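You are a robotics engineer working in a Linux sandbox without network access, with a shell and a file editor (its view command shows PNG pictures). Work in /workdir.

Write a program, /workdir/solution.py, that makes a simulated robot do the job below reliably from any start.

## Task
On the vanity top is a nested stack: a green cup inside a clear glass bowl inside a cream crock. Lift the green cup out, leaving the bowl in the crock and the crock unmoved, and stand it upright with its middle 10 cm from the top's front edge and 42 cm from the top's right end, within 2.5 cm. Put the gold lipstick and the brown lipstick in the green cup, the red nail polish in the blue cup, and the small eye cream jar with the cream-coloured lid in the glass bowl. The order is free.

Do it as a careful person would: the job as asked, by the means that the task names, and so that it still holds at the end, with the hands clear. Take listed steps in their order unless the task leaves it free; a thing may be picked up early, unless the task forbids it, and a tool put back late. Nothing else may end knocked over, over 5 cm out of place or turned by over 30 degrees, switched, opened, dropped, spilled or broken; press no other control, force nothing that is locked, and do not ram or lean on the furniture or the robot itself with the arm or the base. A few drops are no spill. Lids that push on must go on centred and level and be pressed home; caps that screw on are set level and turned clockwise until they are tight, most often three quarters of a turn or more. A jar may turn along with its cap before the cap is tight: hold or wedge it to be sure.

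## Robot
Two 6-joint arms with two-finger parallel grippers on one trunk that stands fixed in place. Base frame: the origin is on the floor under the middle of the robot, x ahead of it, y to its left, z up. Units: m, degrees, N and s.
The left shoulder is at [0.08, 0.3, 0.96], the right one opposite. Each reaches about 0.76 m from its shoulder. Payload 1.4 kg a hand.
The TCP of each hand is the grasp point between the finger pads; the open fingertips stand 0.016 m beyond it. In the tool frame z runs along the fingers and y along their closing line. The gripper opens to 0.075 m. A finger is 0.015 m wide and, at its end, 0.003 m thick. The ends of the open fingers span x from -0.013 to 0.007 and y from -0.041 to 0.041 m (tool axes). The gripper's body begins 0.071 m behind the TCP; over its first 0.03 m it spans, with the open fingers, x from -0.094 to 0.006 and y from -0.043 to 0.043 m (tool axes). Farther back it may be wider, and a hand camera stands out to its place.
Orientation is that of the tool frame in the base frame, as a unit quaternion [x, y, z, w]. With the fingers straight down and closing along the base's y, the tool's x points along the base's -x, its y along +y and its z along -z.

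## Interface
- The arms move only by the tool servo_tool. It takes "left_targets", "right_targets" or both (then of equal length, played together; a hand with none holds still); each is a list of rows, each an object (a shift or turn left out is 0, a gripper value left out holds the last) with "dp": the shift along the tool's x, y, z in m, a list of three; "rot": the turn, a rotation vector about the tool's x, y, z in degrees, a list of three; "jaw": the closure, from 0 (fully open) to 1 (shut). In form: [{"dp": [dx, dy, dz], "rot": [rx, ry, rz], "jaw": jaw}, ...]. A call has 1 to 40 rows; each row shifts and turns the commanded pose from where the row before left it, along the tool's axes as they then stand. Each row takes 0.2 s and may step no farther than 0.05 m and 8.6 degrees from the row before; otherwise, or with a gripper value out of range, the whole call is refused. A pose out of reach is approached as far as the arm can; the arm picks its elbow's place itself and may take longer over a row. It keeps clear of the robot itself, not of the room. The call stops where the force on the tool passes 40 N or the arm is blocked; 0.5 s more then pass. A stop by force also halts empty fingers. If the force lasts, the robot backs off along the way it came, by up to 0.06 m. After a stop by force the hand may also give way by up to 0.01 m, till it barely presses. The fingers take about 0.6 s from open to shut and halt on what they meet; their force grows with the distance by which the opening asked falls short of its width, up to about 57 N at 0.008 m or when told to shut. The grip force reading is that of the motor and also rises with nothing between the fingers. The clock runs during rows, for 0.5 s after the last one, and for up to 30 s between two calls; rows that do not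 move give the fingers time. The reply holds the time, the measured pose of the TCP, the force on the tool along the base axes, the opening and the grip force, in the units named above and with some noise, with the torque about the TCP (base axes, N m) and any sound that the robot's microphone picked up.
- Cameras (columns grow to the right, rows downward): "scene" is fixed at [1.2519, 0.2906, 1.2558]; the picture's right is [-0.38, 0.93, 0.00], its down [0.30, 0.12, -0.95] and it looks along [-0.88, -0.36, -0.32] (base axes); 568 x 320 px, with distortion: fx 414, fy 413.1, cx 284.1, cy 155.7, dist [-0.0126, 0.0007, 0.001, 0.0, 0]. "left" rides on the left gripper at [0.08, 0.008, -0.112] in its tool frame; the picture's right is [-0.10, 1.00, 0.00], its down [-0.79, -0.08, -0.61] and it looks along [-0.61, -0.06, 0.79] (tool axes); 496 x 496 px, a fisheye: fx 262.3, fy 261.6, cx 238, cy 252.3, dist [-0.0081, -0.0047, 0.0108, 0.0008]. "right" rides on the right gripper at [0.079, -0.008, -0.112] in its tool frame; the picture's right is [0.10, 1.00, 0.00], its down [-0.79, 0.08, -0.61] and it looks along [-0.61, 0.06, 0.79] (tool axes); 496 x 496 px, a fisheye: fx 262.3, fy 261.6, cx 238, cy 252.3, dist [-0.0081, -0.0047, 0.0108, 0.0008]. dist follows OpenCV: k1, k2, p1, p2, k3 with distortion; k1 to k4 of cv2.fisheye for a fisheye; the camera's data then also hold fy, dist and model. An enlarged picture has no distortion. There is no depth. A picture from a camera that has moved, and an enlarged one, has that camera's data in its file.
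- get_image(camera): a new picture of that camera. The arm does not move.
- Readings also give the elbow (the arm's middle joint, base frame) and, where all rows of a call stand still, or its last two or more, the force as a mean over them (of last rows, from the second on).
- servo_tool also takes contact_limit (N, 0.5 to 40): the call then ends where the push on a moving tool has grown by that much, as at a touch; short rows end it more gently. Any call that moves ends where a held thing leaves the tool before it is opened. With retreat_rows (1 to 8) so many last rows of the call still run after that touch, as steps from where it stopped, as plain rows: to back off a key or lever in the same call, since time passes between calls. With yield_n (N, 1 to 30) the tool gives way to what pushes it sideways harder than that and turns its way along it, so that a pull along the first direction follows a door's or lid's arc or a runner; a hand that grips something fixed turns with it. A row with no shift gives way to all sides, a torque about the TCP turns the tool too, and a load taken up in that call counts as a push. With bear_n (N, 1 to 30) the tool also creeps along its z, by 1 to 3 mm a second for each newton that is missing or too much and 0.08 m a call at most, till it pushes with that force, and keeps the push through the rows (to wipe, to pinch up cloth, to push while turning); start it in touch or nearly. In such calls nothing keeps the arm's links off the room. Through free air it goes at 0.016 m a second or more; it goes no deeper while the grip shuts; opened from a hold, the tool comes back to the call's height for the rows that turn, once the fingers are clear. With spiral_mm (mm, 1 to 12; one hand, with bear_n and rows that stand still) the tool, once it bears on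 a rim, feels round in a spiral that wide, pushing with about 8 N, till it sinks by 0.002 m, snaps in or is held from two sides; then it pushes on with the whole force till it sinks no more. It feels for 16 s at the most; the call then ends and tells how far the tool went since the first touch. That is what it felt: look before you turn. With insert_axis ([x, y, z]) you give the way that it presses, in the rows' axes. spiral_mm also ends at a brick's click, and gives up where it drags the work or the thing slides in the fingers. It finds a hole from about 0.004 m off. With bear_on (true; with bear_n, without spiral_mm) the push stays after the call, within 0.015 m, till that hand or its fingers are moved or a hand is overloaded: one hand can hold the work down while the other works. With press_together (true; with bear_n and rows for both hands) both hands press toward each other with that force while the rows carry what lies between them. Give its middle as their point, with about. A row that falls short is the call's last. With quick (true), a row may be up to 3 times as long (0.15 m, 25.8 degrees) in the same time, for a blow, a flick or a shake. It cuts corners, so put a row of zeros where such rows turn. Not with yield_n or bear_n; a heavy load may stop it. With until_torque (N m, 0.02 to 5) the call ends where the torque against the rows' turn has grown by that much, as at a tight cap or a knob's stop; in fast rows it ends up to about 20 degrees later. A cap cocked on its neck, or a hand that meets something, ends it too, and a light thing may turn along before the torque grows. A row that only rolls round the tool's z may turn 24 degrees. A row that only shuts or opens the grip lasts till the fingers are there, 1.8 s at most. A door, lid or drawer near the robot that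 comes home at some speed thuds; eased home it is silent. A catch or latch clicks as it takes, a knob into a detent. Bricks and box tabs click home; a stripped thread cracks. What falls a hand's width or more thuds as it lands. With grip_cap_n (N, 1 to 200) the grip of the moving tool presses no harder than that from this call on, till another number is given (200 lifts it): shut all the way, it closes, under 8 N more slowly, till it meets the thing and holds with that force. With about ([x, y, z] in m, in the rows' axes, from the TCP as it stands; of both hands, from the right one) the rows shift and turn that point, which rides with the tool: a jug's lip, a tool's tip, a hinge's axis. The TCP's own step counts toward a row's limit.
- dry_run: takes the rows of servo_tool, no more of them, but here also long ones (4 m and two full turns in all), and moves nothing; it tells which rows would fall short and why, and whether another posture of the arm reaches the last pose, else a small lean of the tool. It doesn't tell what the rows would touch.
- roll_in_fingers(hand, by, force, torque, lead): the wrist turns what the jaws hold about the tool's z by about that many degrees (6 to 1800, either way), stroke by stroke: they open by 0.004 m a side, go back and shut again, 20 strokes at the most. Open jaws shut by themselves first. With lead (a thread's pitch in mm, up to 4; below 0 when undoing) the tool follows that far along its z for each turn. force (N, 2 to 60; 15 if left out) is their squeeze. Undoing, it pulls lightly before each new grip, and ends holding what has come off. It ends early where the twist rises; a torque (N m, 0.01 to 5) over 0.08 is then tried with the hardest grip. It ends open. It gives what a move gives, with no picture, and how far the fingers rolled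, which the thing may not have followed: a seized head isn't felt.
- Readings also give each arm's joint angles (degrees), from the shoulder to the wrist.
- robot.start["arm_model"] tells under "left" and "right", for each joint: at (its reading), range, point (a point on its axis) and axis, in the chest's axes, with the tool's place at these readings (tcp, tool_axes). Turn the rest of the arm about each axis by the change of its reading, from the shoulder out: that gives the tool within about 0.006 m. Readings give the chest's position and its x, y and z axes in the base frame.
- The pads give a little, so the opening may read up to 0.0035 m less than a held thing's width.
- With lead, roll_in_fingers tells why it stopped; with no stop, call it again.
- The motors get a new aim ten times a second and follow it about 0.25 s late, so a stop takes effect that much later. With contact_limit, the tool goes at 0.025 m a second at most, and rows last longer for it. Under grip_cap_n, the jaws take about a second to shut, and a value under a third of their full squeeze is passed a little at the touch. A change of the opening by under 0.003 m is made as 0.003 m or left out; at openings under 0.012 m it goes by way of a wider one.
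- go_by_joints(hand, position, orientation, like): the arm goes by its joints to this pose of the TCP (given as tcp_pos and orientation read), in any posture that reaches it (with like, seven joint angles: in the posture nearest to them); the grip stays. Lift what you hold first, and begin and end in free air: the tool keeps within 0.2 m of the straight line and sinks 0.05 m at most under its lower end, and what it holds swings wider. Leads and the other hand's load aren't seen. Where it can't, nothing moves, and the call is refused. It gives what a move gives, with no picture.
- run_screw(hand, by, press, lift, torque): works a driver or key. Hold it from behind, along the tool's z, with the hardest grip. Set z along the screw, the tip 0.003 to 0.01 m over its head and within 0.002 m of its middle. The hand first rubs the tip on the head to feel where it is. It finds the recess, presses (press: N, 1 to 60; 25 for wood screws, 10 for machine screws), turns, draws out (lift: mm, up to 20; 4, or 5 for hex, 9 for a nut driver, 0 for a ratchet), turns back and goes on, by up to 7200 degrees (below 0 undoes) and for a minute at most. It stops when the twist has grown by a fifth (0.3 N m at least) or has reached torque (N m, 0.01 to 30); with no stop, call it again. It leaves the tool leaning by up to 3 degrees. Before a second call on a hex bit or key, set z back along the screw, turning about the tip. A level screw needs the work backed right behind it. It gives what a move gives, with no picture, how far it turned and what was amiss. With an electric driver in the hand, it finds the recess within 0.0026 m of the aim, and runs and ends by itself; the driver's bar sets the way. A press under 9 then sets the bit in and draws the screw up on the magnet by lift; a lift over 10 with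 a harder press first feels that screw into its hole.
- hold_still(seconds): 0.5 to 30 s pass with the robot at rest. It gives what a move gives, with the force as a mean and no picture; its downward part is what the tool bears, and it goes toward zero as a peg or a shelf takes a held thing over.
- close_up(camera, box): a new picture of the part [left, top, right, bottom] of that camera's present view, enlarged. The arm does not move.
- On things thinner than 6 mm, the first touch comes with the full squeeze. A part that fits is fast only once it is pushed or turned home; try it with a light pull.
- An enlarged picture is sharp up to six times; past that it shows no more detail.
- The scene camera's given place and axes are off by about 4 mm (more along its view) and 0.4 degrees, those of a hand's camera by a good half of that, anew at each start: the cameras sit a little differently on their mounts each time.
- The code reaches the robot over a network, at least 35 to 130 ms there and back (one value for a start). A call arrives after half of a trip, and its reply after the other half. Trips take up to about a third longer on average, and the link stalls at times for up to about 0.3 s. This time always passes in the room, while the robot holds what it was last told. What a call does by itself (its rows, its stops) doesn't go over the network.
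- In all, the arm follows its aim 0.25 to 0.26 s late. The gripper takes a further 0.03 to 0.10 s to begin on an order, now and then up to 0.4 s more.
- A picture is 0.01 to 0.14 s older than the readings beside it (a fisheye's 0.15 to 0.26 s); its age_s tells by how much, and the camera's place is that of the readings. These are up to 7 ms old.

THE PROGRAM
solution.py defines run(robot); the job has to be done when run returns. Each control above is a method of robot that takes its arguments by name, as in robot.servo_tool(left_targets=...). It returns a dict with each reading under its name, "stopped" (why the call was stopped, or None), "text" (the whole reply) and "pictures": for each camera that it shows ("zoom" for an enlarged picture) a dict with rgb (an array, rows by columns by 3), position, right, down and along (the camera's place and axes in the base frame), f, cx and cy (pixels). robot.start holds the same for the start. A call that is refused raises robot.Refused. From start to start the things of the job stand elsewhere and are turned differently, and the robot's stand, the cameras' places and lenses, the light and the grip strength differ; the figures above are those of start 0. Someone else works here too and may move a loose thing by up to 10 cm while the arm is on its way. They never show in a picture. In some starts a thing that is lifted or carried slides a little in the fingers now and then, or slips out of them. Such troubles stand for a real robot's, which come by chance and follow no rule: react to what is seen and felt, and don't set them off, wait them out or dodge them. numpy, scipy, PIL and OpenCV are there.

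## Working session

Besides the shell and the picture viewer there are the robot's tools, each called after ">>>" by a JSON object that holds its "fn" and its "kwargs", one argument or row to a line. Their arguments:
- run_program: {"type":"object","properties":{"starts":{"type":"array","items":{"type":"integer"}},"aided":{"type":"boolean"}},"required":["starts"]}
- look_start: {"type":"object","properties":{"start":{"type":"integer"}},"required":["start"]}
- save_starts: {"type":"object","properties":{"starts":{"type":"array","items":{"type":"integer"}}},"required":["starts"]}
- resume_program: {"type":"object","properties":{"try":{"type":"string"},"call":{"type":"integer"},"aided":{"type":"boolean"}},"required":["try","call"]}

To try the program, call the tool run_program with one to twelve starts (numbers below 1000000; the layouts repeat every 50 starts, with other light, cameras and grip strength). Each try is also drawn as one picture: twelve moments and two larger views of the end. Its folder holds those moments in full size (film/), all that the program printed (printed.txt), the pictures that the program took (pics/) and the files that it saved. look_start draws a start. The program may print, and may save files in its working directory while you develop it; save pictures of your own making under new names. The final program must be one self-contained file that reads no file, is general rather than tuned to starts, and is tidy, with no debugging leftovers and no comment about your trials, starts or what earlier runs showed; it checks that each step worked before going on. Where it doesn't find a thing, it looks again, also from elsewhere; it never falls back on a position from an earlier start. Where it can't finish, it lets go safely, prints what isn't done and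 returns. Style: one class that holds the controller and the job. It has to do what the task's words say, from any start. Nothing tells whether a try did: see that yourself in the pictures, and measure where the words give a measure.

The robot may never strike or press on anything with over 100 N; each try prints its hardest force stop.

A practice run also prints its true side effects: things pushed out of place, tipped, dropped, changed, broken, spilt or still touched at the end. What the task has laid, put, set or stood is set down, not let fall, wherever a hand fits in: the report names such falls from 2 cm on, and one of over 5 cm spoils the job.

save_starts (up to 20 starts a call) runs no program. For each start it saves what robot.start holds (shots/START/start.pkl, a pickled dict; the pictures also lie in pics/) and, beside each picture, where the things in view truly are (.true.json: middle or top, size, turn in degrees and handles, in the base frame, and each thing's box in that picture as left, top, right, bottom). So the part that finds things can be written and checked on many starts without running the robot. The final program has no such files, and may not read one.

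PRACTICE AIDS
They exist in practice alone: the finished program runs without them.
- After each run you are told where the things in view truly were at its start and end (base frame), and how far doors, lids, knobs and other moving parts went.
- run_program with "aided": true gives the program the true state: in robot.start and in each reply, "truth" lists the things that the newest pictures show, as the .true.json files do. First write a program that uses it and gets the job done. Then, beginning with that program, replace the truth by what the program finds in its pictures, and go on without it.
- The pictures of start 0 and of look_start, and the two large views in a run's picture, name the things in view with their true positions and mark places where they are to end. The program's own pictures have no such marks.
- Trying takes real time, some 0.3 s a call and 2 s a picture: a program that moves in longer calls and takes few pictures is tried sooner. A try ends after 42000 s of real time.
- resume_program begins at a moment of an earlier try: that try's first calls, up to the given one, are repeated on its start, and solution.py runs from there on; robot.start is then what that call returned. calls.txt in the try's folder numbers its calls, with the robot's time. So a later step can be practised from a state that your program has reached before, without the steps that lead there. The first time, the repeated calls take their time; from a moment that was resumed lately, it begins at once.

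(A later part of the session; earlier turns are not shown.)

>>> {"fn": "run_program", "kwargs": {
  "starts": [140,141,142,143,144,145,146,148,149,168,173,184]
}}

```text
start 140: the program ran to its end; ended at 344 s after 139 calls; force stops 0; side effects: none; picture: runs/029_start140/film.png
truly, at the start (base frame, m): tumbler middle [0.636, -0.099, 0.92], turned -135.0 degrees; right vanity top top [0.643, -0.064, 0.86], turned -135.0 degrees; eye cream jar middle [0.523, -0.014, 0.878], turned -135.0 degrees; glass blending bowl middle [0.636, -0.099, 0.892], turned -135.0 degrees; lipstick middle [0.566, 0.057, 0.893], turned -135.0 degrees; nail polish bottle middle [0.389, -0.12, 0.878], turned -135.0 degrees; rinse cup middle [0.481, -0.209, 0.908], turned -138.0 degrees; lipstick middle [0.445, -0.064, 0.893], turned -135.0 degrees; nail polish cap middle [0.389, -0.12, 0.913], turned -135.0 degrees; lipstick cap middle [0.445, -0.064, 0.91], turned -135.0 degrees; lipstick cap middle [0.566, 0.057, 0.91], turned -135.0 degrees; eye cream jar lid middle [0.523, -0.014, 0.893], turned -135.0 degrees; right vanity drawer middle [0.568, -0.105, 0.705], slid to 0.0 (shut 0.0, open 0.328); right tip-out tray middle [0.734, 0.277, 0.717], turned to -0.0 degrees (shut 0.0, open 40.0); salt crock middle [0.636, -0.099, 0.898], turned -135.0 degrees
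truly, at the end (base frame, m): tumbler middle [0.661, 0.114, 0.908], turned -100.0 degrees; right vanity top top [0.643, -0.064, 0.86], turned -135.0 degrees; eye cream jar middle [0.637, -0.099, 0.896], turned -160.0 degrees; glass blending bowl middle [0.636, -0.099, 0.892], turned -135.0 degrees; rinse cup middle [0.481, -0.209, 0.908], turned -138.0 degrees; nail polish cap middle [0.491, -0.209, 0.917], turned -155.0 degrees; lipstick cap middle [0.644, 0.122, 0.942], turned -123.0 degrees; lipstick cap middle [0.664, 0.127, 0.939], turned -110.0 degrees; eye cream jar lid middle [0.639, -0.1, 0.911], turned -160.0 degrees
truly, parts that move: right vanity drawer slides from 0 (shut) to 328 (open) mm: 0 at the start, 0 to 0 on the way, 0 at the end; right tip-out tray turns from 0 (shut) to 40 (open) degrees: -0 at the start, -0 to -0 on the way, -0 at the end; detangler spray button slides from 0 (shut) to 6 (open) mm: -0 at the start, -0 to -0 on the way, -0 at the end; room spray button slides from 0 (shut) to 3 (open) mm: -0 at the start, -0 to -0 on the way, -0 at the end; curl mist spray button slides from 0 (shut) to 6 (open) mm: -0 at the start, -0 to -0 on the way, -0 at the end

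start 141: the program ran to its end; ended at 394 s after 161 calls; force stops 0; side effects: none; picture: runs/029_start141/film.png
truly, at the start (base frame, m): tumbler middle [0.636, -0.099, 0.92], turned -135.0 degrees; right vanity top top [0.643, -0.064, 0.86], turned -135.0 degrees; eye cream jar middle [0.523, -0.014, 0.878], turned -135.0 degrees; glass blending bowl middle [0.636, -0.099, 0.892], turned -135.0 degrees; lipstick middle [0.566, 0.057, 0.893], turned -135.0 degrees; nail polish bottle middle [0.389, -0.12, 0.878], turned -135.0 degrees; rinse cup middle [0.49, -0.214, 0.908], turned -148.0 degrees; lipstick middle [0.445, -0.064, 0.893], turned -135.0 degrees; nail polish cap middle [0.389, -0.12, 0.913], turned -135.0 degrees; lipstick cap middle [0.445, -0.064, 0.91], turned -135.0 degrees; lipstick cap middle [0.566, 0.057, 0.91], turned -135.0 degrees; eye cream jar lid middle [0.523, -0.014, 0.893], turned -135.0 degrees; right vanity drawer middle [0.568, -0.105, 0.705], slid to 0.0 (shut 0.0, open 0.328); right tip-out tray middle [0.734, 0.277, 0.717], turned to -0.0 degrees (shut 0.0, open 40.0); salt crock middle [0.636, -0.099, 0.898], turned -135.0 degrees
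truly, at the end (base frame, m): tumbler middle [0.66, 0.116, 0.908], turned -95.0 degrees; right vanity top top [0.643, -0.064, 0.86], turned -135.0 degrees; eye cream jar middle [0.634, -0.099, 0.898], turned -162.0 degrees; glass blending bowl middle [0.636, -0.099, 0.891], turned -135.0 degrees; rinse cup middle [0.49, -0.214, 0.908], turned -148.0 degrees; lipstick cap middle [0.652, 0.132, 0.942], turned -122.0 degrees; eye cream jar lid middle [0.633, -0.099, 0.913], turned -162.0 degrees; room spray button middle [0.783, -0.32, 1.114], slid to -0.0 (shut 0.0, open 0.003); salt crock middle [0.636, -0.099, 0.898], turned -135.0 degrees; lipstick cap middle [0.664, 0.114, 0.941], turned -139.0 degrees; room spray middle [0.783, -0.32, 0.981], turned -175.0 degrees
truly, parts that move: right vanity drawer slides from 0 (shut) to 328 (open) mm: 0 at the start, 0 to 0 on the way, 0 at the end; right tip-out tray turns from 0 (shut) to 40 (open) degrees: -0 at the start, -0 to -0 on the way, -0 at the end; detangler spray button slides from 0 (shut) to 6 (open) mm: -0 at the start, -0 to -0 on the way, -0 at the end; room spray button slides from 0 (shut) to 3 (open) mm: -0 at the start, -0 to -0 on the way, -0 at the end; curl mist spray button slides from 0 (shut) to 6 (open) mm: -0 at the start, -0 to -0 on the way, -0 at the end

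start 142: the program ran to its end; ended at 355 s after 144 calls; force stops 0; side effects: none; picture: runs/029_start142/film.png
truly, at the start (base frame, m): tumbler middle [0.601, -0.064, 0.92], turned -135.0 degrees; right vanity top top [0.608, -0.028, 0.86], turned -135.0 degrees; eye cream jar middle [0.488, 0.021, 0.878], turned -135.0 degrees; glass blending bowl middle [0.601, -0.064, 0.892], turned -135.0 degrees; lipstick middle [0.53, 0.092, 0.893], turned -135.0 degrees; nail polish bottle middle [0.354, -0.085, 0.878], turned -135.0 degrees; rinse cup middle [0.444, -0.146, 0.908], turned -83.0 degrees; lipstick middle [0.41, -0.028, 0.893], turned -135.0 degrees; nail polish cap middle [0.354, -0.085, 0.913], turned -135.0 degrees; lipstick cap middle [0.53, 0.092, 0.91], turned -135.0 degrees; lipstick cap middle [0.41, -0.028, 0.91], turned -135.0 degrees; eye cream jar lid middle [0.488, 0.021, 0.893], turned -135.0 degrees; salt crock middle [0.601, -0.064, 0.898], turned -135.0 degrees; right vanity drawer middle [0.532, -0.069, 0.705], slid to 0.0 (shut 0.0, open 0.328); right tip-out tray middle [0.698, 0.313, 0.717], turned to -0.0 degrees (shut 0.0, open 40.0); room spray middle [0.748, -0.284, 0.981], turned -175.0 degrees
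truly, at the end (base frame, m): tumbler middle [0.628, 0.153, 0.908], turned -116.0 degrees; right vanity top top [0.608, -0.028, 0.86], turned -135.0 degrees; eye cream jar middle [0.6, -0.062, 0.897], turned -179.0 degrees; glass blending bowl middle [0.601, -0.064, 0.892], turned -135.0 degrees; lipstick middle [0.636, 0.152, 0.919], turned -122.0 degrees; rinse cup middle [0.444, -0.146, 0.908], turned -83.0 degrees; lipstick middle [0.609, 0.161, 0.937], turned -125.0 degrees; lipstick cap middle [0.608, 0.161, 0.954], turned -125.0 degrees; lipstick cap middle [0.642, 0.151, 0.934], turned -122.0 degrees; room spray button middle [0.748, -0.284, 1.114], slid to -0.0 (shut 0.0, open 0.003); room spray middle [0.748, -0.284, 0.981], turned -175.0 degrees; eye cream jar lid middle [0.603, -0.062, 0.911], turned -179.0 degrees
truly, parts that move: right vanity drawer slides from 0 (shut) to 328 (open) mm: 0 at the start, 0 to 0 on the way, 0 at the end; right tip-out tray turns from 0 (shut) to 40 (open) degrees: -0 at the start, -0 to -0 on the way, -0 at the end; room spray button slides from 0 (shut) to 3 (open) mm: -0 at the start, -0 to -0 on the way, -0 at the end; detangler spray button slides from 0 (shut) to 6 (open) mm: -0 at the start, -0 to -0 on the way, -0 at the end; curl mist spray button slides from 0 (shut) to 6 (open) mm: -0 at the start, -0 to -0 on the way, -0 at the end

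start 143: the program ran to its end; ended at 349 s after 140 calls; force stops 0; side effects: none; picture: runs/029_start143/film.png
truly, at the start (base frame, m): tumbler middle [0.636, -0.099, 0.92], turned -135.0 degrees; right vanity top top [0.643, -0.064, 0.86], turned -135.0 degrees; eye cream jar middle [0.523, -0.014, 0.878], turned -135.0 degrees; glass blending bowl middle [0.636, -0.099, 0.892], turned -135.0 degrees; lipstick middle [0.566, 0.057, 0.893], turned -135.0 degrees; nail polish bottle middle [0.389, -0.12, 0.878], turned -135.0 degrees; rinse cup middle [0.482, -0.177, 0.908], turned -158.0 degrees; lipstick middle [0.445, -0.064, 0.893], turned -135.0 degrees; nail polish cap middle [0.389, -0.12, 0.913], turned -135.0 degrees; lipstick cap middle [0.445, -0.064, 0.91], turned -135.0 degrees; lipstick cap middle [0.566, 0.057, 0.91], turned -135.0 degrees; salt crock middle [0.636, -0.099, 0.898], turned -135.0 degrees; eye cream jar lid middle [0.523, -0.014, 0.893], turned -135.0 degrees; right vanity drawer middle [0.568, -0.105, 0.705], slid to 0.0 (shut 0.0, open 0.328); right tip-out tray middle [0.734, 0.277, 0.717], turned to -0.0 degrees (shut 0.0, open 40.0); room spray middle [0.783, -0.32, 0.981], turned -175.0 degrees
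truly, at the end (base frame, m): tumbler middle [0.665, 0.114, 0.908], turned -102.0 degrees; right vanity top top [0.643, -0.064, 0.86], turned -135.0 degrees; eye cream jar middle [0.637, -0.097, 0.896], turned -117.0 degrees; glass blending bowl middle [0.636, -0.099, 0.892], turned -135.0 degrees; lipstick middle [0.663, 0.106, 0.922], turned -128.0 degrees; rinse cup middle [0.482, -0.177, 0.908], turned -158.0 degrees; lipstick cap middle [0.662, 0.132, 0.942], turned -89.0 degrees; eye cream jar lid middle [0.64, -0.094, 0.91], turned -117.0 degrees; room spray button middle [0.783, -0.32, 1.114], slid to -0.0 (shut 0.0, open 0.003); salt crock middle [0.636, -0.099, 0.898], turned -135.0 degrees
truly, parts that move: right vanity drawer slides from 0 (shut) to 328 (open) mm: 0 at the start, 0 to 0 on the way, 0 at the end; right tip-out tray turns from 0 (shut) to 40 (open) degrees: -0 at the start, -0 to -0 on the way, -0 at the end; room spray button slides from 0 (shut) to 3 (open) mm: -0 at the start, -0 to -0 on the way, -0 at the end; detangler spray button slides from 0 (shut) to 6 (open) mm: -0 at the start, -0 to -0 on the way, -0 at the end; curl mist spray button slides from 0 (shut) to 6 (open) mm: -0 at the start, -0 to -0 on the way, -0 at the end

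start 144: the program ran to its end; ended at 389 s after 155 calls; force stops 0; side effects: none; picture: runs/029_start144/film.png
truly, at the start (base frame, m): tumbler middle [0.636, -0.099, 0.92], turned -135.0 degrees; right vanity top top [0.643, -0.064, 0.86], turned -135.0 degrees; eye cream jar middle [0.523, -0.014, 0.878], turned -135.0 degrees; glass blending bowl middle [0.636, -0.099, 0.892], turned -135.0 degrees; lipstick middle [0.566, 0.057, 0.893], turned -135.0 degrees; nail polish bottle middle [0.389, -0.12, 0.878], turned -135.0 degrees; rinse cup middle [0.487, -0.209, 0.908], turned -70.0 degrees; lipstick middle [0.445, -0.064, 0.893], turned -135.0 degrees; nail polish cap middle [0.389, -0.12, 0.913], turned -135.0 degrees; lipstick cap middle [0.445, -0.064, 0.91], turned -135.0 degrees; lipstick cap middle [0.566, 0.057, 0.91], turned -135.0 degrees; eye cream jar lid middle [0.523, -0.014, 0.893], turned -135.0 degrees; right vanity drawer middle [0.568, -0.105, 0.705], slid to 0.0 (shut 0.0, open 0.328); right tip-out tray middle [0.734, 0.277, 0.717], turned to -0.0 degrees (shut 0.0, open 40.0); salt crock middle [0.636, -0.099, 0.898], turned -135.0 degrees
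truly, at the end (base frame, m): tumbler middle [0.668, 0.113, 0.908], turned -134.0 degrees; right vanity top top [0.643, -0.064, 0.86], turned -135.0 degrees; eye cream jar middle [0.636, -0.099, 0.897], turned -159.0 degrees; glass blending bowl middle [0.636, -0.099, 0.892], turned -135.0 degrees; nail polish bottle middle [0.562, -0.142, 0.873], turned -13.0 degrees; rinse cup middle [0.487, -0.209, 0.908], turned -70.0 degrees; lipstick middle [0.651, 0.105, 0.933], turned -168.0 degrees; eye cream jar lid middle [0.639, -0.099, 0.911], turned -159.0 degrees; room spray button middle [0.783, -0.32, 1.114], slid to -0.0 (shut 0.0, open 0.003); salt crock middle [0.636, -0.099, 0.898], turned -135.0 degrees; room spray middle [0.783, -0.32, 0.981], turned -175.0 degrees
truly, parts that move: right vanity drawer slides from 0 (shut) to 328 (open) mm: 0 at the start, 0 to 0 on the way, 0 at the end; right tip-out tray turns from 0 (shut) to 40 (open) degrees: -0 at the start, -0 to -0 on the way, -0 at the end; detangler spray button slides from 0 (shut) to 6 (open) mm: -0 at the start, -0 to -0 on the way, -0 at the end; room spray button slides from 0 (shut) to 3 (open) mm: -0 at the start, -0 to -0 on the way, -0 at the end; curl mist spray button slides from 0 (shut) to 6 (open) mm: -0 at the start, -0 to -0 on the way, -0 at the end
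Mishap: the right arm stopped: stopped in row 5 (right hand): the held thing left the tool; the commanded pose is now the measured one.
Mishap: the right arm stopped: stopped in row 3 (right hand): the held thing left the tool; the commanded pose is now the measured one.
Mishap: no way to carry the nail polish.
Mishap: no way to carry the nail polish.
Mishap: no way to carry the nail polish.
Mishap: no way to carry the nail polish.
Mishap: no way to carry the nail polish.
Mishap: no way to carry the nail polish.
Not done: the nail polish is not in the blue cup.

start 145: the program ran to its end; ended at 422 s after 166 calls; force stops 0; side effects: polish red on the floor; polish red/cap on the floor; picture: runs/029_start145/film.png
truly, at the start (base frame, m): tumbler middle [0.636, -0.099, 0.92], turned -135.0 degrees; right vanity top top [0.643, -0.064, 0.86], turned -135.0 degrees; eye cream jar middle [0.523, -0.014, 0.878], turned -135.0 degrees; glass blending bowl middle [0.636, -0.099, 0.892], turned -135.0 degrees; lipstick middle [0.566, 0.057, 0.893], turned -135.0 degrees; nail polish bottle middle [0.389, -0.12, 0.878], turned -135.0 degrees; rinse cup middle [0.501, -0.194, 0.908], turned 139.0 degrees; lipstick middle [0.445, -0.064, 0.893], turned -135.0 degrees; nail polish cap middle [0.389, -0.12, 0.913], turned -135.0 degrees; lipstick cap middle [0.445, -0.064, 0.91], turned -135.0 degrees; lipstick cap middle [0.566, 0.057, 0.91], turned -135.0 degrees; salt crock middle [0.636, -0.099, 0.898], turned -135.0 degrees; eye cream jar lid middle [0.523, -0.014, 0.893], turned -135.0 degrees; right vanity drawer middle [0.568, -0.105, 0.705], slid to 0.0 (shut 0.0, open 0.328); right tip-out tray middle [0.734, 0.277, 0.717], turned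 to -0.0 degrees (shut 0.0, open 40.0); room spray middle [0.783, -0.32, 0.981], turned -175.0 degrees
truly, at the end (base frame, m): tumbler middle [0.665, 0.115, 0.908], turned -100.0 degrees; right vanity top top [0.643, -0.064, 0.86], turned -135.0 degrees; eye cream jar middle [0.636, -0.097, 0.898], turned -147.0 degrees; glass blending bowl middle [0.636, -0.099, 0.891], turned -135.0 degrees; nail polish bottle middle [0.296, 0.808, 0.013], turned -160.0 degrees; rinse cup middle [0.501, -0.194, 0.908], turned 139.0 degrees; lipstick cap middle [0.671, 0.132, 0.941], turned -77.0 degrees; eye cream jar lid middle [0.635, -0.095, 0.913], turned -147.0 degrees; room spray button middle [0.783, -0.32, 1.114], slid to -0.0 (shut 0.0, open 0.003); salt crock middle [0.636, -0.099, 0.898], turned -135.0 degrees; lipstick cap middle [0.662, 0.101, 0.938], turned -131.0 degrees; room spray middle [0.783, -0.32, 0.981], turned -175.0 degrees
truly, parts that move: right vanity drawer slides from 0 (shut) to 328 (open) mm: 0 at the start, 0 to 0 on the way, 0 at the end; right tip-out tray turns from 0 (shut) to 40 (open) degrees: -0 at the start, -0 to -0 on the way, -0 at the end; room spray button slides from 0 (shut) to 3 (open) mm: -0 at the start, -0 to -0 on the way, -0 at the end; detangler spray button slides from 0 (shut) to 6 (open) mm: -0 at the start, -0 to -0 on the way, -0 at the end; curl mist spray button slides from 0 (shut) to 6 (open) mm: -0 at the start, -0 to -0 on the way, -0 at the end
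Mishap: the right arm stopped: stopped in row 4 (right hand): the held thing left the tool; the commanded pose is now the measured one.
Mishap: the left arm stopped: stopped in row 8 (left hand): the held thing left the tool; the commanded pose is now the measured one.
Not done: the nail polish is not in the blue cup.

start 146: the program ran to its end; ended at 340 s after 137 calls; force stops 0; side effects: none; picture: runs/029_start146/film.png
truly, at the start (base frame, m): tumbler middle [0.636, -0.099, 0.92], turned -135.0 degrees; right vanity top top [0.643, -0.064, 0.86], turned -135.0 degrees; eye cream jar middle [0.523, -0.014, 0.878], turned -135.0 degrees; glass blending bowl middle [0.636, -0.099, 0.892], turned -135.0 degrees; lipstick middle [0.566, 0.057, 0.893], turned -135.0 degrees; nail polish bottle middle [0.389, -0.12, 0.878], turned -135.0 degrees; rinse cup middle [0.468, -0.194, 0.908], turned 113.0 degrees; lipstick middle [0.445, -0.064, 0.893], turned -135.0 degrees; nail polish cap middle [0.389, -0.12, 0.913], turned -135.0 degrees; lipstick cap middle [0.445, -0.064, 0.91], turned -135.0 degrees; lipstick cap middle [0.566, 0.057, 0.91], turned -135.0 degrees; salt crock middle [0.636, -0.099, 0.898], turned -135.0 degrees; eye cream jar lid middle [0.523, -0.014, 0.893], turned -135.0 degrees; right vanity drawer middle [0.568, -0.105, 0.705], slid to 0.0 (shut 0.0, open 0.328); right tip-out tray middle [0.734, 0.277, 0.717], turned to -0.0 degrees (shut 0.0, open 40.0); room spray middle [0.783, -0.32, 0.981], turned -175.0 degrees
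truly, at the end (base frame, m): tumbler middle [0.666, 0.117, 0.908], turned -102.0 degrees; right vanity top top [0.643, -0.064, 0.86], turned -135.0 degrees; eye cream jar middle [0.633, -0.099, 0.897], turned -161.0 degrees; glass blending bowl middle [0.636, -0.099, 0.892], turned -135.0 degrees; lipstick middle [0.659, 0.108, 0.922], turned -135.0 degrees; rinse cup middle [0.468, -0.194, 0.908], turned 113.0 degrees; lipstick middle [0.68, 0.112, 0.926], turned -78.0 degrees; eye cream jar lid middle [0.631, -0.099, 0.911], turned -161.0 degrees; room spray button middle [0.783, -0.32, 1.114], slid to -0.0 (shut 0.0, open 0.003); lipstick cap middle [0.66, 0.102, 0.938], turned -135.0 degrees
truly, parts that move: right vanity drawer slides from 0 (shut) to 328 (open) mm: 0 at the start, 0 to 0 on the way, 0 at the end; right tip-out tray turns from 0 (shut) to 40 (open) degrees: -0 at the start, -0 to -0 on the way, -0 at the end; room spray button slides from 0 (shut) to 3 (open) mm: -0 at the start, -0 to -0 on the way, -0 at the end; detangler spray button slides from 0 (shut) to 6 (open) mm: -0 at the start, -0 to -0 on the way, -0 at the end; curl mist spray button slides from 0 (shut) to 6 (open) mm: -0 at the start, -0 to -0 on the way, -0 at the end

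start 148: the program ran to its end; ended at 412 s after 156 calls; force stops 0; side effects: polish red on the floor; polish red/cap on the floor; picture: runs/029_start148/film.png
truly, at the start (base frame, m): tumbler middle [0.601, -0.064, 0.92], turned -135.0 degrees; right vanity top top [0.608, -0.028, 0.86], turned -135.0 degrees; eye cream jar middle [0.488, 0.021, 0.878], turned -135.0 degrees; lipstick middle [0.53, 0.092, 0.893], turned -135.0 degrees; nail polish bottle middle [0.354, -0.085, 0.878], turned -135.0 degrees; rinse cup middle [0.454, -0.171, 0.908], turned -133.0 degrees; lipstick middle [0.41, -0.028, 0.893], turned -135.0 degrees; nail polish cap middle [0.354, -0.085, 0.913], turned -135.0 degrees; lipstick cap middle [0.53, 0.092, 0.91], turned -135.0 degrees; lipstick cap middle [0.41, -0.028, 0.91], turned -135.0 degrees; eye cream jar lid middle [0.488, 0.021, 0.893], turned -135.0 degrees; salt crock middle [0.601, -0.064, 0.898], turned -135.0 degrees; right vanity drawer middle [0.532, -0.069, 0.705], slid to 0.0 (shut 0.0, open 0.328); right tip-out tray middle [0.698, 0.313, 0.717], turned to -0.0 degrees (shut 0.0, open 40.0); room spray middle [0.748, -0.284, 0.981], turned -175.0 degrees; detangler spray middle [0.785, -0.222, 0.974], turned -110.0 degrees
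truly, at the end (base frame, m): tumbler middle [0.63, 0.152, 0.908], turned -115.0 degrees; right vanity top top [0.608, -0.028, 0.86], turned -135.0 degrees; eye cream jar middle [0.602, -0.065, 0.899], turned -164.0 degrees; glass blending bowl middle [0.601, -0.064, 0.891], turned -135.0 degrees; nail polish bottle middle [-0.102, -0.521, 0.023], turned -91.0 degrees; rinse cup middle [0.454, -0.171, 0.908], turned -133.0 degrees; lipstick cap middle [0.613, 0.165, 0.948], turned -127.0 degrees; lipstick cap middle [0.64, 0.141, 0.935], turned -125.0 degrees; room spray button middle [0.748, -0.284, 1.114], slid to -0.0 (shut 0.0, open 0.003); room spray middle [0.748, -0.284, 0.981], turned -175.0 degrees; eye cream jar lid middle [0.605, -0.065, 0.913], turned -164.0 degrees; salt crock middle [0.601, -0.064, 0.898], turned -135.0 degrees
truly, parts that move: right vanity drawer slides from 0 (shut) to 328 (open) mm: 0 at the start, 0 to 0 on the way, 0 at the end; right tip-out tray turns from 0 (shut) to 40 (open) degrees: -0 at the start, -0 to -0 on the way, -0 at the end; room spray button slides from 0 (shut) to 3 (open) mm: -0 at the start, -0 to -0 on the way, -0 at the end; detangler spray button slides from 0 (shut) to 6 (open) mm: -0 at the start, -0 to -0 on the way, -0 at the end; curl mist spray button slides from 0 (shut) to 6 (open) mm: -0 at the start, -0 to -0 on the way, -0 at the end
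Mishap: the right arm stopped: stopped in row 8 (right hand): the held thing left the tool; the commanded pose is now the measured one.
Not done: the nail polish is not in the blue cup.

start 149: the program ran to its end; ended at 348 s after 135 calls; force stops 0; side effects: none; picture: runs/029_start149/film.png
truly, at the start (base frame, m): tumbler middle [0.601, -0.134, 0.92], turned -135.0 degrees; right vanity top top [0.608, -0.099, 0.86], turned -135.0 degrees; eye cream jar middle [0.488, -0.049, 0.878], turned -135.0 degrees; glass blending bowl middle [0.601, -0.134, 0.892], turned -135.0 degrees; lipstick middle [0.53, 0.021, 0.893], turned -135.0 degrees; nail polish bottle middle [0.354, -0.156, 0.878], turned -135.0 degrees; rinse cup middle [0.462, -0.235, 0.908], turned -90.0 degrees; lipstick middle [0.41, -0.099, 0.893], turned -135.0 degrees; nail polish cap middle [0.354, -0.156, 0.913], turned -135.0 degrees; lipstick cap middle [0.41, -0.099, 0.91], turned -135.0 degrees; eye cream jar lid middle [0.488, -0.049, 0.893], turned -135.0 degrees; lipstick cap middle [0.53, 0.021, 0.91], turned -135.0 degrees; right vanity drawer middle [0.532, -0.14, 0.705], slid to 0.0 (shut 0.0, open 0.328); salt crock middle [0.601, -0.134, 0.898], turned -135.0 degrees; right tip-out tray middle [0.698, 0.242, 0.717], turned to -0.0 degrees (shut 0.0, open 40.0)
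truly, at the end (base frame, m): tumbler middle [0.633, 0.076, 0.908], turned -139.0 degrees; right vanity top top [0.608, -0.099, 0.86], turned -135.0 degrees; eye cream jar middle [0.597, -0.135, 0.898], turned -160.0 degrees; glass blending bowl middle [0.601, -0.134, 0.891], turned -135.0 degrees; lipstick middle [0.635, 0.086, 0.922], turned -126.0 degrees; rinse cup middle [0.462, -0.235, 0.908], turned -91.0 degrees; eye cream jar lid middle [0.591, -0.134, 0.912], turned -160.0 degrees; salt crock middle [0.601, -0.134, 0.898], turned -135.0 degrees; room spray button middle [0.748, -0.355, 1.114], slid to -0.0 (shut 0.0, open 0.003); room spray middle [0.748, -0.355, 0.981], turned -175.0 degrees; lipstick cap middle [0.615, 0.074, 0.941], turned -106.0 degrees; lipstick cap middle [0.642, 0.088, 0.938], turned -126.0 degrees; detangler spray button middle [0.785, -0.293, 1.108], slid to -0.0 (shut 0.0, open 0.006)
truly, parts that move: right vanity drawer slides from 0 (shut) to 328 (open) mm: 0 at the start, 0 to 0 on the way, 0 at the end; right tip-out tray turns from 0 (shut) to 40 (open) degrees: -0 at the start, -0 to -0 on the way, -0 at the end; room spray button slides from 0 (shut) to 3 (open) mm: -0 at the start, -0 to -0 on the way, -0 at the end; detangler spray button slides from 0 (shut) to 6 (open) mm: -0 at the start, -0 to -0 on the way, -0 at the end; curl mist spray button slides from 0 (shut) to 6 (open) mm: -0 at the start, -0 to -0 on the way, -0 at the end

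start 168: the program ran to its end; ended at 321 s after 133 calls; force stops 0; side effects: none; picture: runs/029_start168/film.png
truly, at the start (base frame, m): tumbler middle [0.707, -0.028, 0.92], turned -135.0 degrees; right vanity top top [0.714, 0.007, 0.86], turned -135.0 degrees; eye cream jar middle [0.594, 0.057, 0.878], turned -135.0 degrees; glass blending bowl middle [0.707, -0.028, 0.892], turned -135.0 degrees; lipstick middle [0.636, 0.127, 0.893], turned -135.0 degrees; nail polish bottle middle [0.46, -0.049, 0.878], turned -135.0 degrees; rinse cup middle [0.567, -0.127, 0.908], turned -129.0 degrees; lipstick middle [0.516, 0.007, 0.893], turned -135.0 degrees; nail polish cap middle [0.46, -0.05, 0.913], turned -135.0 degrees; lipstick cap middle [0.636, 0.127, 0.91], turned -135.0 degrees; eye cream jar lid middle [0.594, 0.057, 0.893], turned -135.0 degrees; lipstick cap middle [0.516, 0.007, 0.91], turned -135.0 degrees; right vanity drawer middle [0.638, -0.034, 0.705], slid to 0.0 (shut 0.0, open 0.328); salt crock middle [0.707, -0.028, 0.898], turned -135.0 degrees; right tip-out tray middle [0.805, 0.348, 0.717], turned to -0.0 degrees (shut 0.0, open 40.0)
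truly, at the end (base frame, m): tumbler middle [0.738, 0.186, 0.908], turned -125.0 degrees; right vanity top top [0.714, 0.007, 0.86], turned -135.0 degrees; eye cream jar middle [0.707, -0.028, 0.896], turned -162.0 degrees; glass blending bowl middle [0.707, -0.028, 0.892], turned -135.0 degrees; rinse cup middle [0.567, -0.127, 0.908], turned -133.0 degrees; folded bath towel middle [0.461, -0.815, 1.064], turned -136.0 degrees; lipstick cap middle [0.72, 0.181, 0.94], turned -123.0 degrees; lipstick cap middle [0.735, 0.2, 0.941], turned -98.0 degrees; folded bath towel middle [0.457, -0.81, 1.161], turned -133.0 degrees
truly, parts that move: right vanity drawer slides from 0 (shut) to 328 (open) mm: 0 at the start, 0 to 0 on the way, 0 at the end; right tip-out tray turns from 0 (shut) to 40 (open) degrees: -0 at the start, -0 to -0 on the way, -0 at the end; room spray button slides from 0 (shut) to 3 (open) mm: -0 at the start, -0 to -0 on the way, -0 at the end; detangler spray button slides from 0 (shut) to 6 (open) mm: -0 at the start, -0 to -0 on the way, -0 at the end; curl mist spray button slides from 0 (shut) to 6 (open) mm: -0 at the start, -0 to -0 on the way, -0 at the end

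start 173: the program ran to its end; ended at 370 s after 155 calls; force stops 0; side effects: none; picture: runs/029_start173/film.png
truly, at the start (base frame, m): tumbler middle [0.672, -0.064, 0.92], turned -135.0 degrees; right vanity top top [0.679, -0.028, 0.86], turned -135.0 degrees; eye cream jar middle [0.559, 0.021, 0.878], turned -135.0 degrees; lipstick middle [0.601, 0.092, 0.893], turned -135.0 degrees; nail polish bottle middle [0.424, -0.085, 0.878], turned -135.0 degrees; rinse cup middle [0.505, -0.15, 0.908], turned 88.0 degrees; lipstick middle [0.481, -0.028, 0.893], turned -135.0 degrees; nail polish cap middle [0.424, -0.085, 0.913], turned -135.0 degrees; lipstick cap middle [0.481, -0.028, 0.91], turned -135.0 degrees; lipstick cap middle [0.601, 0.092, 0.91], turned -135.0 degrees; eye cream jar lid middle [0.559, 0.021, 0.893], turned -135.0 degrees; right vanity drawer middle [0.603, -0.069, 0.705], slid to 0.0 (shut 0.0, open 0.328); salt crock middle [0.672, -0.064, 0.898], turned -135.0 degrees; right tip-out tray middle [0.769, 0.313, 0.717], turned to -0.0 degrees (shut 0.0, open 40.0); room spray middle [0.819, -0.284, 0.981], turned -175.0 degrees
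truly, at the end (base frame, m): tumbler middle [0.701, 0.151, 0.908], turned -98.0 degrees; right vanity top top [0.679, -0.028, 0.86], turned -135.0 degrees; eye cream jar middle [0.668, -0.064, 0.895], turned -157.0 degrees; glass blending bowl middle [0.672, -0.064, 0.891], turned -135.0 degrees; rinse cup middle [0.505, -0.15, 0.908], turned 88.0 degrees; lipstick cap middle [0.684, 0.16, 0.943], turned -105.0 degrees
truly, parts that move: right vanity drawer slides from 0 (shut) to 328 (open) mm: 0 at the start, 0 to 0 on the way, 0 at the end; right tip-out tray turns from 0 (shut) to 40 (open) degrees: -0 at the start, -0 to -0 on the way, -0 at the end; room spray button slides from 0 (shut) to 3 (open) mm: -0 at the start, -0 to -0 on the way, -0 at the end; detangler spray button slides from 0 (shut) to 6 (open) mm: -0 at the start, -0 to -0 on the way, -0 at the end; curl mist spray button slides from 0 (shut) to 6 (open) mm: -0 at the start, -0 to -0 on the way, -0 at the end
Mishap: something is in the way of the left hand.

start 184: the program ran to its end; ended at 351 s after 141 calls; force stops 0; side effects: none; picture: runs/029_start184/film.png
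truly, at the start (base frame, m): tumbler middle [0.672, -0.064, 0.92], turned -135.0 degrees; right vanity top top [0.679, -0.028, 0.86], turned -135.0 degrees; eye cream jar middle [0.559, 0.021, 0.878], turned -135.0 degrees; glass blending bowl middle [0.672, -0.064, 0.892], turned -135.0 degrees; lipstick middle [0.601, 0.092, 0.893], turned -135.0 degrees; nail polish bottle middle [0.424, -0.085, 0.878], turned -135.0 degrees; rinse cup middle [0.518, -0.177, 0.908], turned -172.0 degrees; lipstick middle [0.481, -0.028, 0.893], turned -135.0 degrees; nail polish cap middle [0.424, -0.085, 0.913], turned -135.0 degrees; lipstick cap middle [0.481, -0.028, 0.91], turned -135.0 degrees; lipstick cap middle [0.601, 0.092, 0.91], turned -135.0 degrees; eye cream jar lid middle [0.559, 0.021, 0.893], turned -135.0 degrees; right vanity drawer middle [0.603, -0.069, 0.705], slid to 0.0 (shut 0.0, open 0.328); salt crock middle [0.672, -0.064, 0.898], turned -135.0 degrees; right tip-out tray middle [0.769, 0.313, 0.717], turned to -0.0 degrees (shut 0.0, open 40.0); room spray middle [0.819, -0.284, 0.981], turned -175.0 degrees
truly, at the end (base frame, m): tumbler middle [0.7, 0.152, 0.908], turned -128.0 degrees; right vanity top top [0.679, -0.028, 0.86], turned -135.0 degrees; eye cream jar middle [0.674, -0.063, 0.9], turned -159.0 degrees; glass blending bowl middle [0.672, -0.064, 0.892], turned -135.0 degrees; rinse cup middle [0.512, -0.177, 0.908], turned -172.0 degrees; lipstick cap middle [0.691, 0.169, 0.943], turned -116.0 degrees
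truly, parts that move: right vanity drawer slides from 0 (shut) to 328 (open) mm: 0 at the start, 0 to 0 on the way, 0 at the end; right tip-out tray turns from 0 (shut) to 40 (open) degrees: -0 at the start, -0 to -0 on the way, -0 at the end; room spray button slides from 0 (shut) to 3 (open) mm: -0 at the start, -0 to -0 on the way, -0 at the end; detangler spray button slides from 0 (shut) to 6 (open) mm: -0 at the start, -0 to -0 on the way, -0 at the end; curl mist spray button slides from 0 (shut) to 6 (open) mm: -0 at the start, -0 to -0 on the way, -0 at the end
```

```bash
cd /workdir; diff solution.py dev/final.py && echo same; for s in 144 145 148; do echo == $s; ls runs/029_start$s; wc -l runs/029_start$s/calls.txt; done; sed -n 1,200p runs/029_start148/calls.txt | cut -c1-200 | tail -75
```

```text
same
== 144
calls.txt
film
film.png
pics
printed.txt
solution.py
155 runs/029_start144/calls.txt
== 145
calls.txt
film
film.png
pics
printed.txt
solution.py
166 runs/029_start145/calls.txt
== 148
calls.txt
film
film.png
pics
printed.txt
solution.py
156 runs/029_start148/calls.txt
82 235.1 s get_image
83 236.5 s servo_tool
84 237.8 s servo_tool
85 239.9 s servo_tool
86 241.2 s servo_tool
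87 244.7 s servo_tool
88 246.9 s servo_tool
89 248.6 s servo_tool
90 248.7 s get_image
91 253.5 s servo_tool
92 253.7 s get_image
93 255.4 s servo_tool
94 258.1 s servo_tool
95 258.2 s get_image
96 259.6 s servo_tool
97 261.6 s servo_tool
98 263.9 s servo_tool
99 265.8 s servo_tool
100 270.1 s servo_tool
101 275.4 s servo_tool
102 277.1 s servo_tool
103 277.2 s get_image
104 290.8 s servo_tool
105 295.8 s servo_tool
106 295.9 s get_image
107 297.9 s servo_tool
108 298.0 s get_image
109 299.4 s servo_tool
110 300.7 s servo_tool
111 303.0 s servo_tool
112 304.3 s servo_tool
113 305.5 s servo_tool
114 307.0 s servo_tool
115 310.5 s servo_tool
116 312.1 s servo_tool
117 313.8 s servo_tool
118 314.0 s get_image
119 320.4 s servo_tool
120 320.5 s get_image
121 323.8 s servo_tool
122 326.1 s servo_tool
123 326.3 s get_image
124 328.5 s servo_tool
125 330.5 s servo_tool
126 332.0 s servo_tool
127 336.2 s servo_tool
128 341.2 s servo_tool
129 342.9 s servo_tool
130 343.0 s get_image
131 353.3 s servo_tool
132 354.7 s servo_tool
133 361.7 s servo_tool
134 361.9 s get_image
135 363.9 s servo_tool
136 364.0 s get_image
137 366.4 s servo_tool
138 370.1 s servo_tool
139 371.5 s servo_tool
140 373.2 s servo_tool
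141 373.3 s get_image
142 378.9 s servo_tool
143 379.1 s get_image
144 381.7 s servo_tool
145 381.8 s get_image
146 383.2 s servo_tool
147 385.3 s servo_tool
148 387.5 s servo_tool
149 389.2 s servo_tool
150 390.5 s servo_tool
151 394.7 s servo_tool
152 401.8 s servo_tool
153 403.2 s servo_tool
154 403.4 s get_image
155 412.2 s servo_tool
156 412.3 s close_up
```

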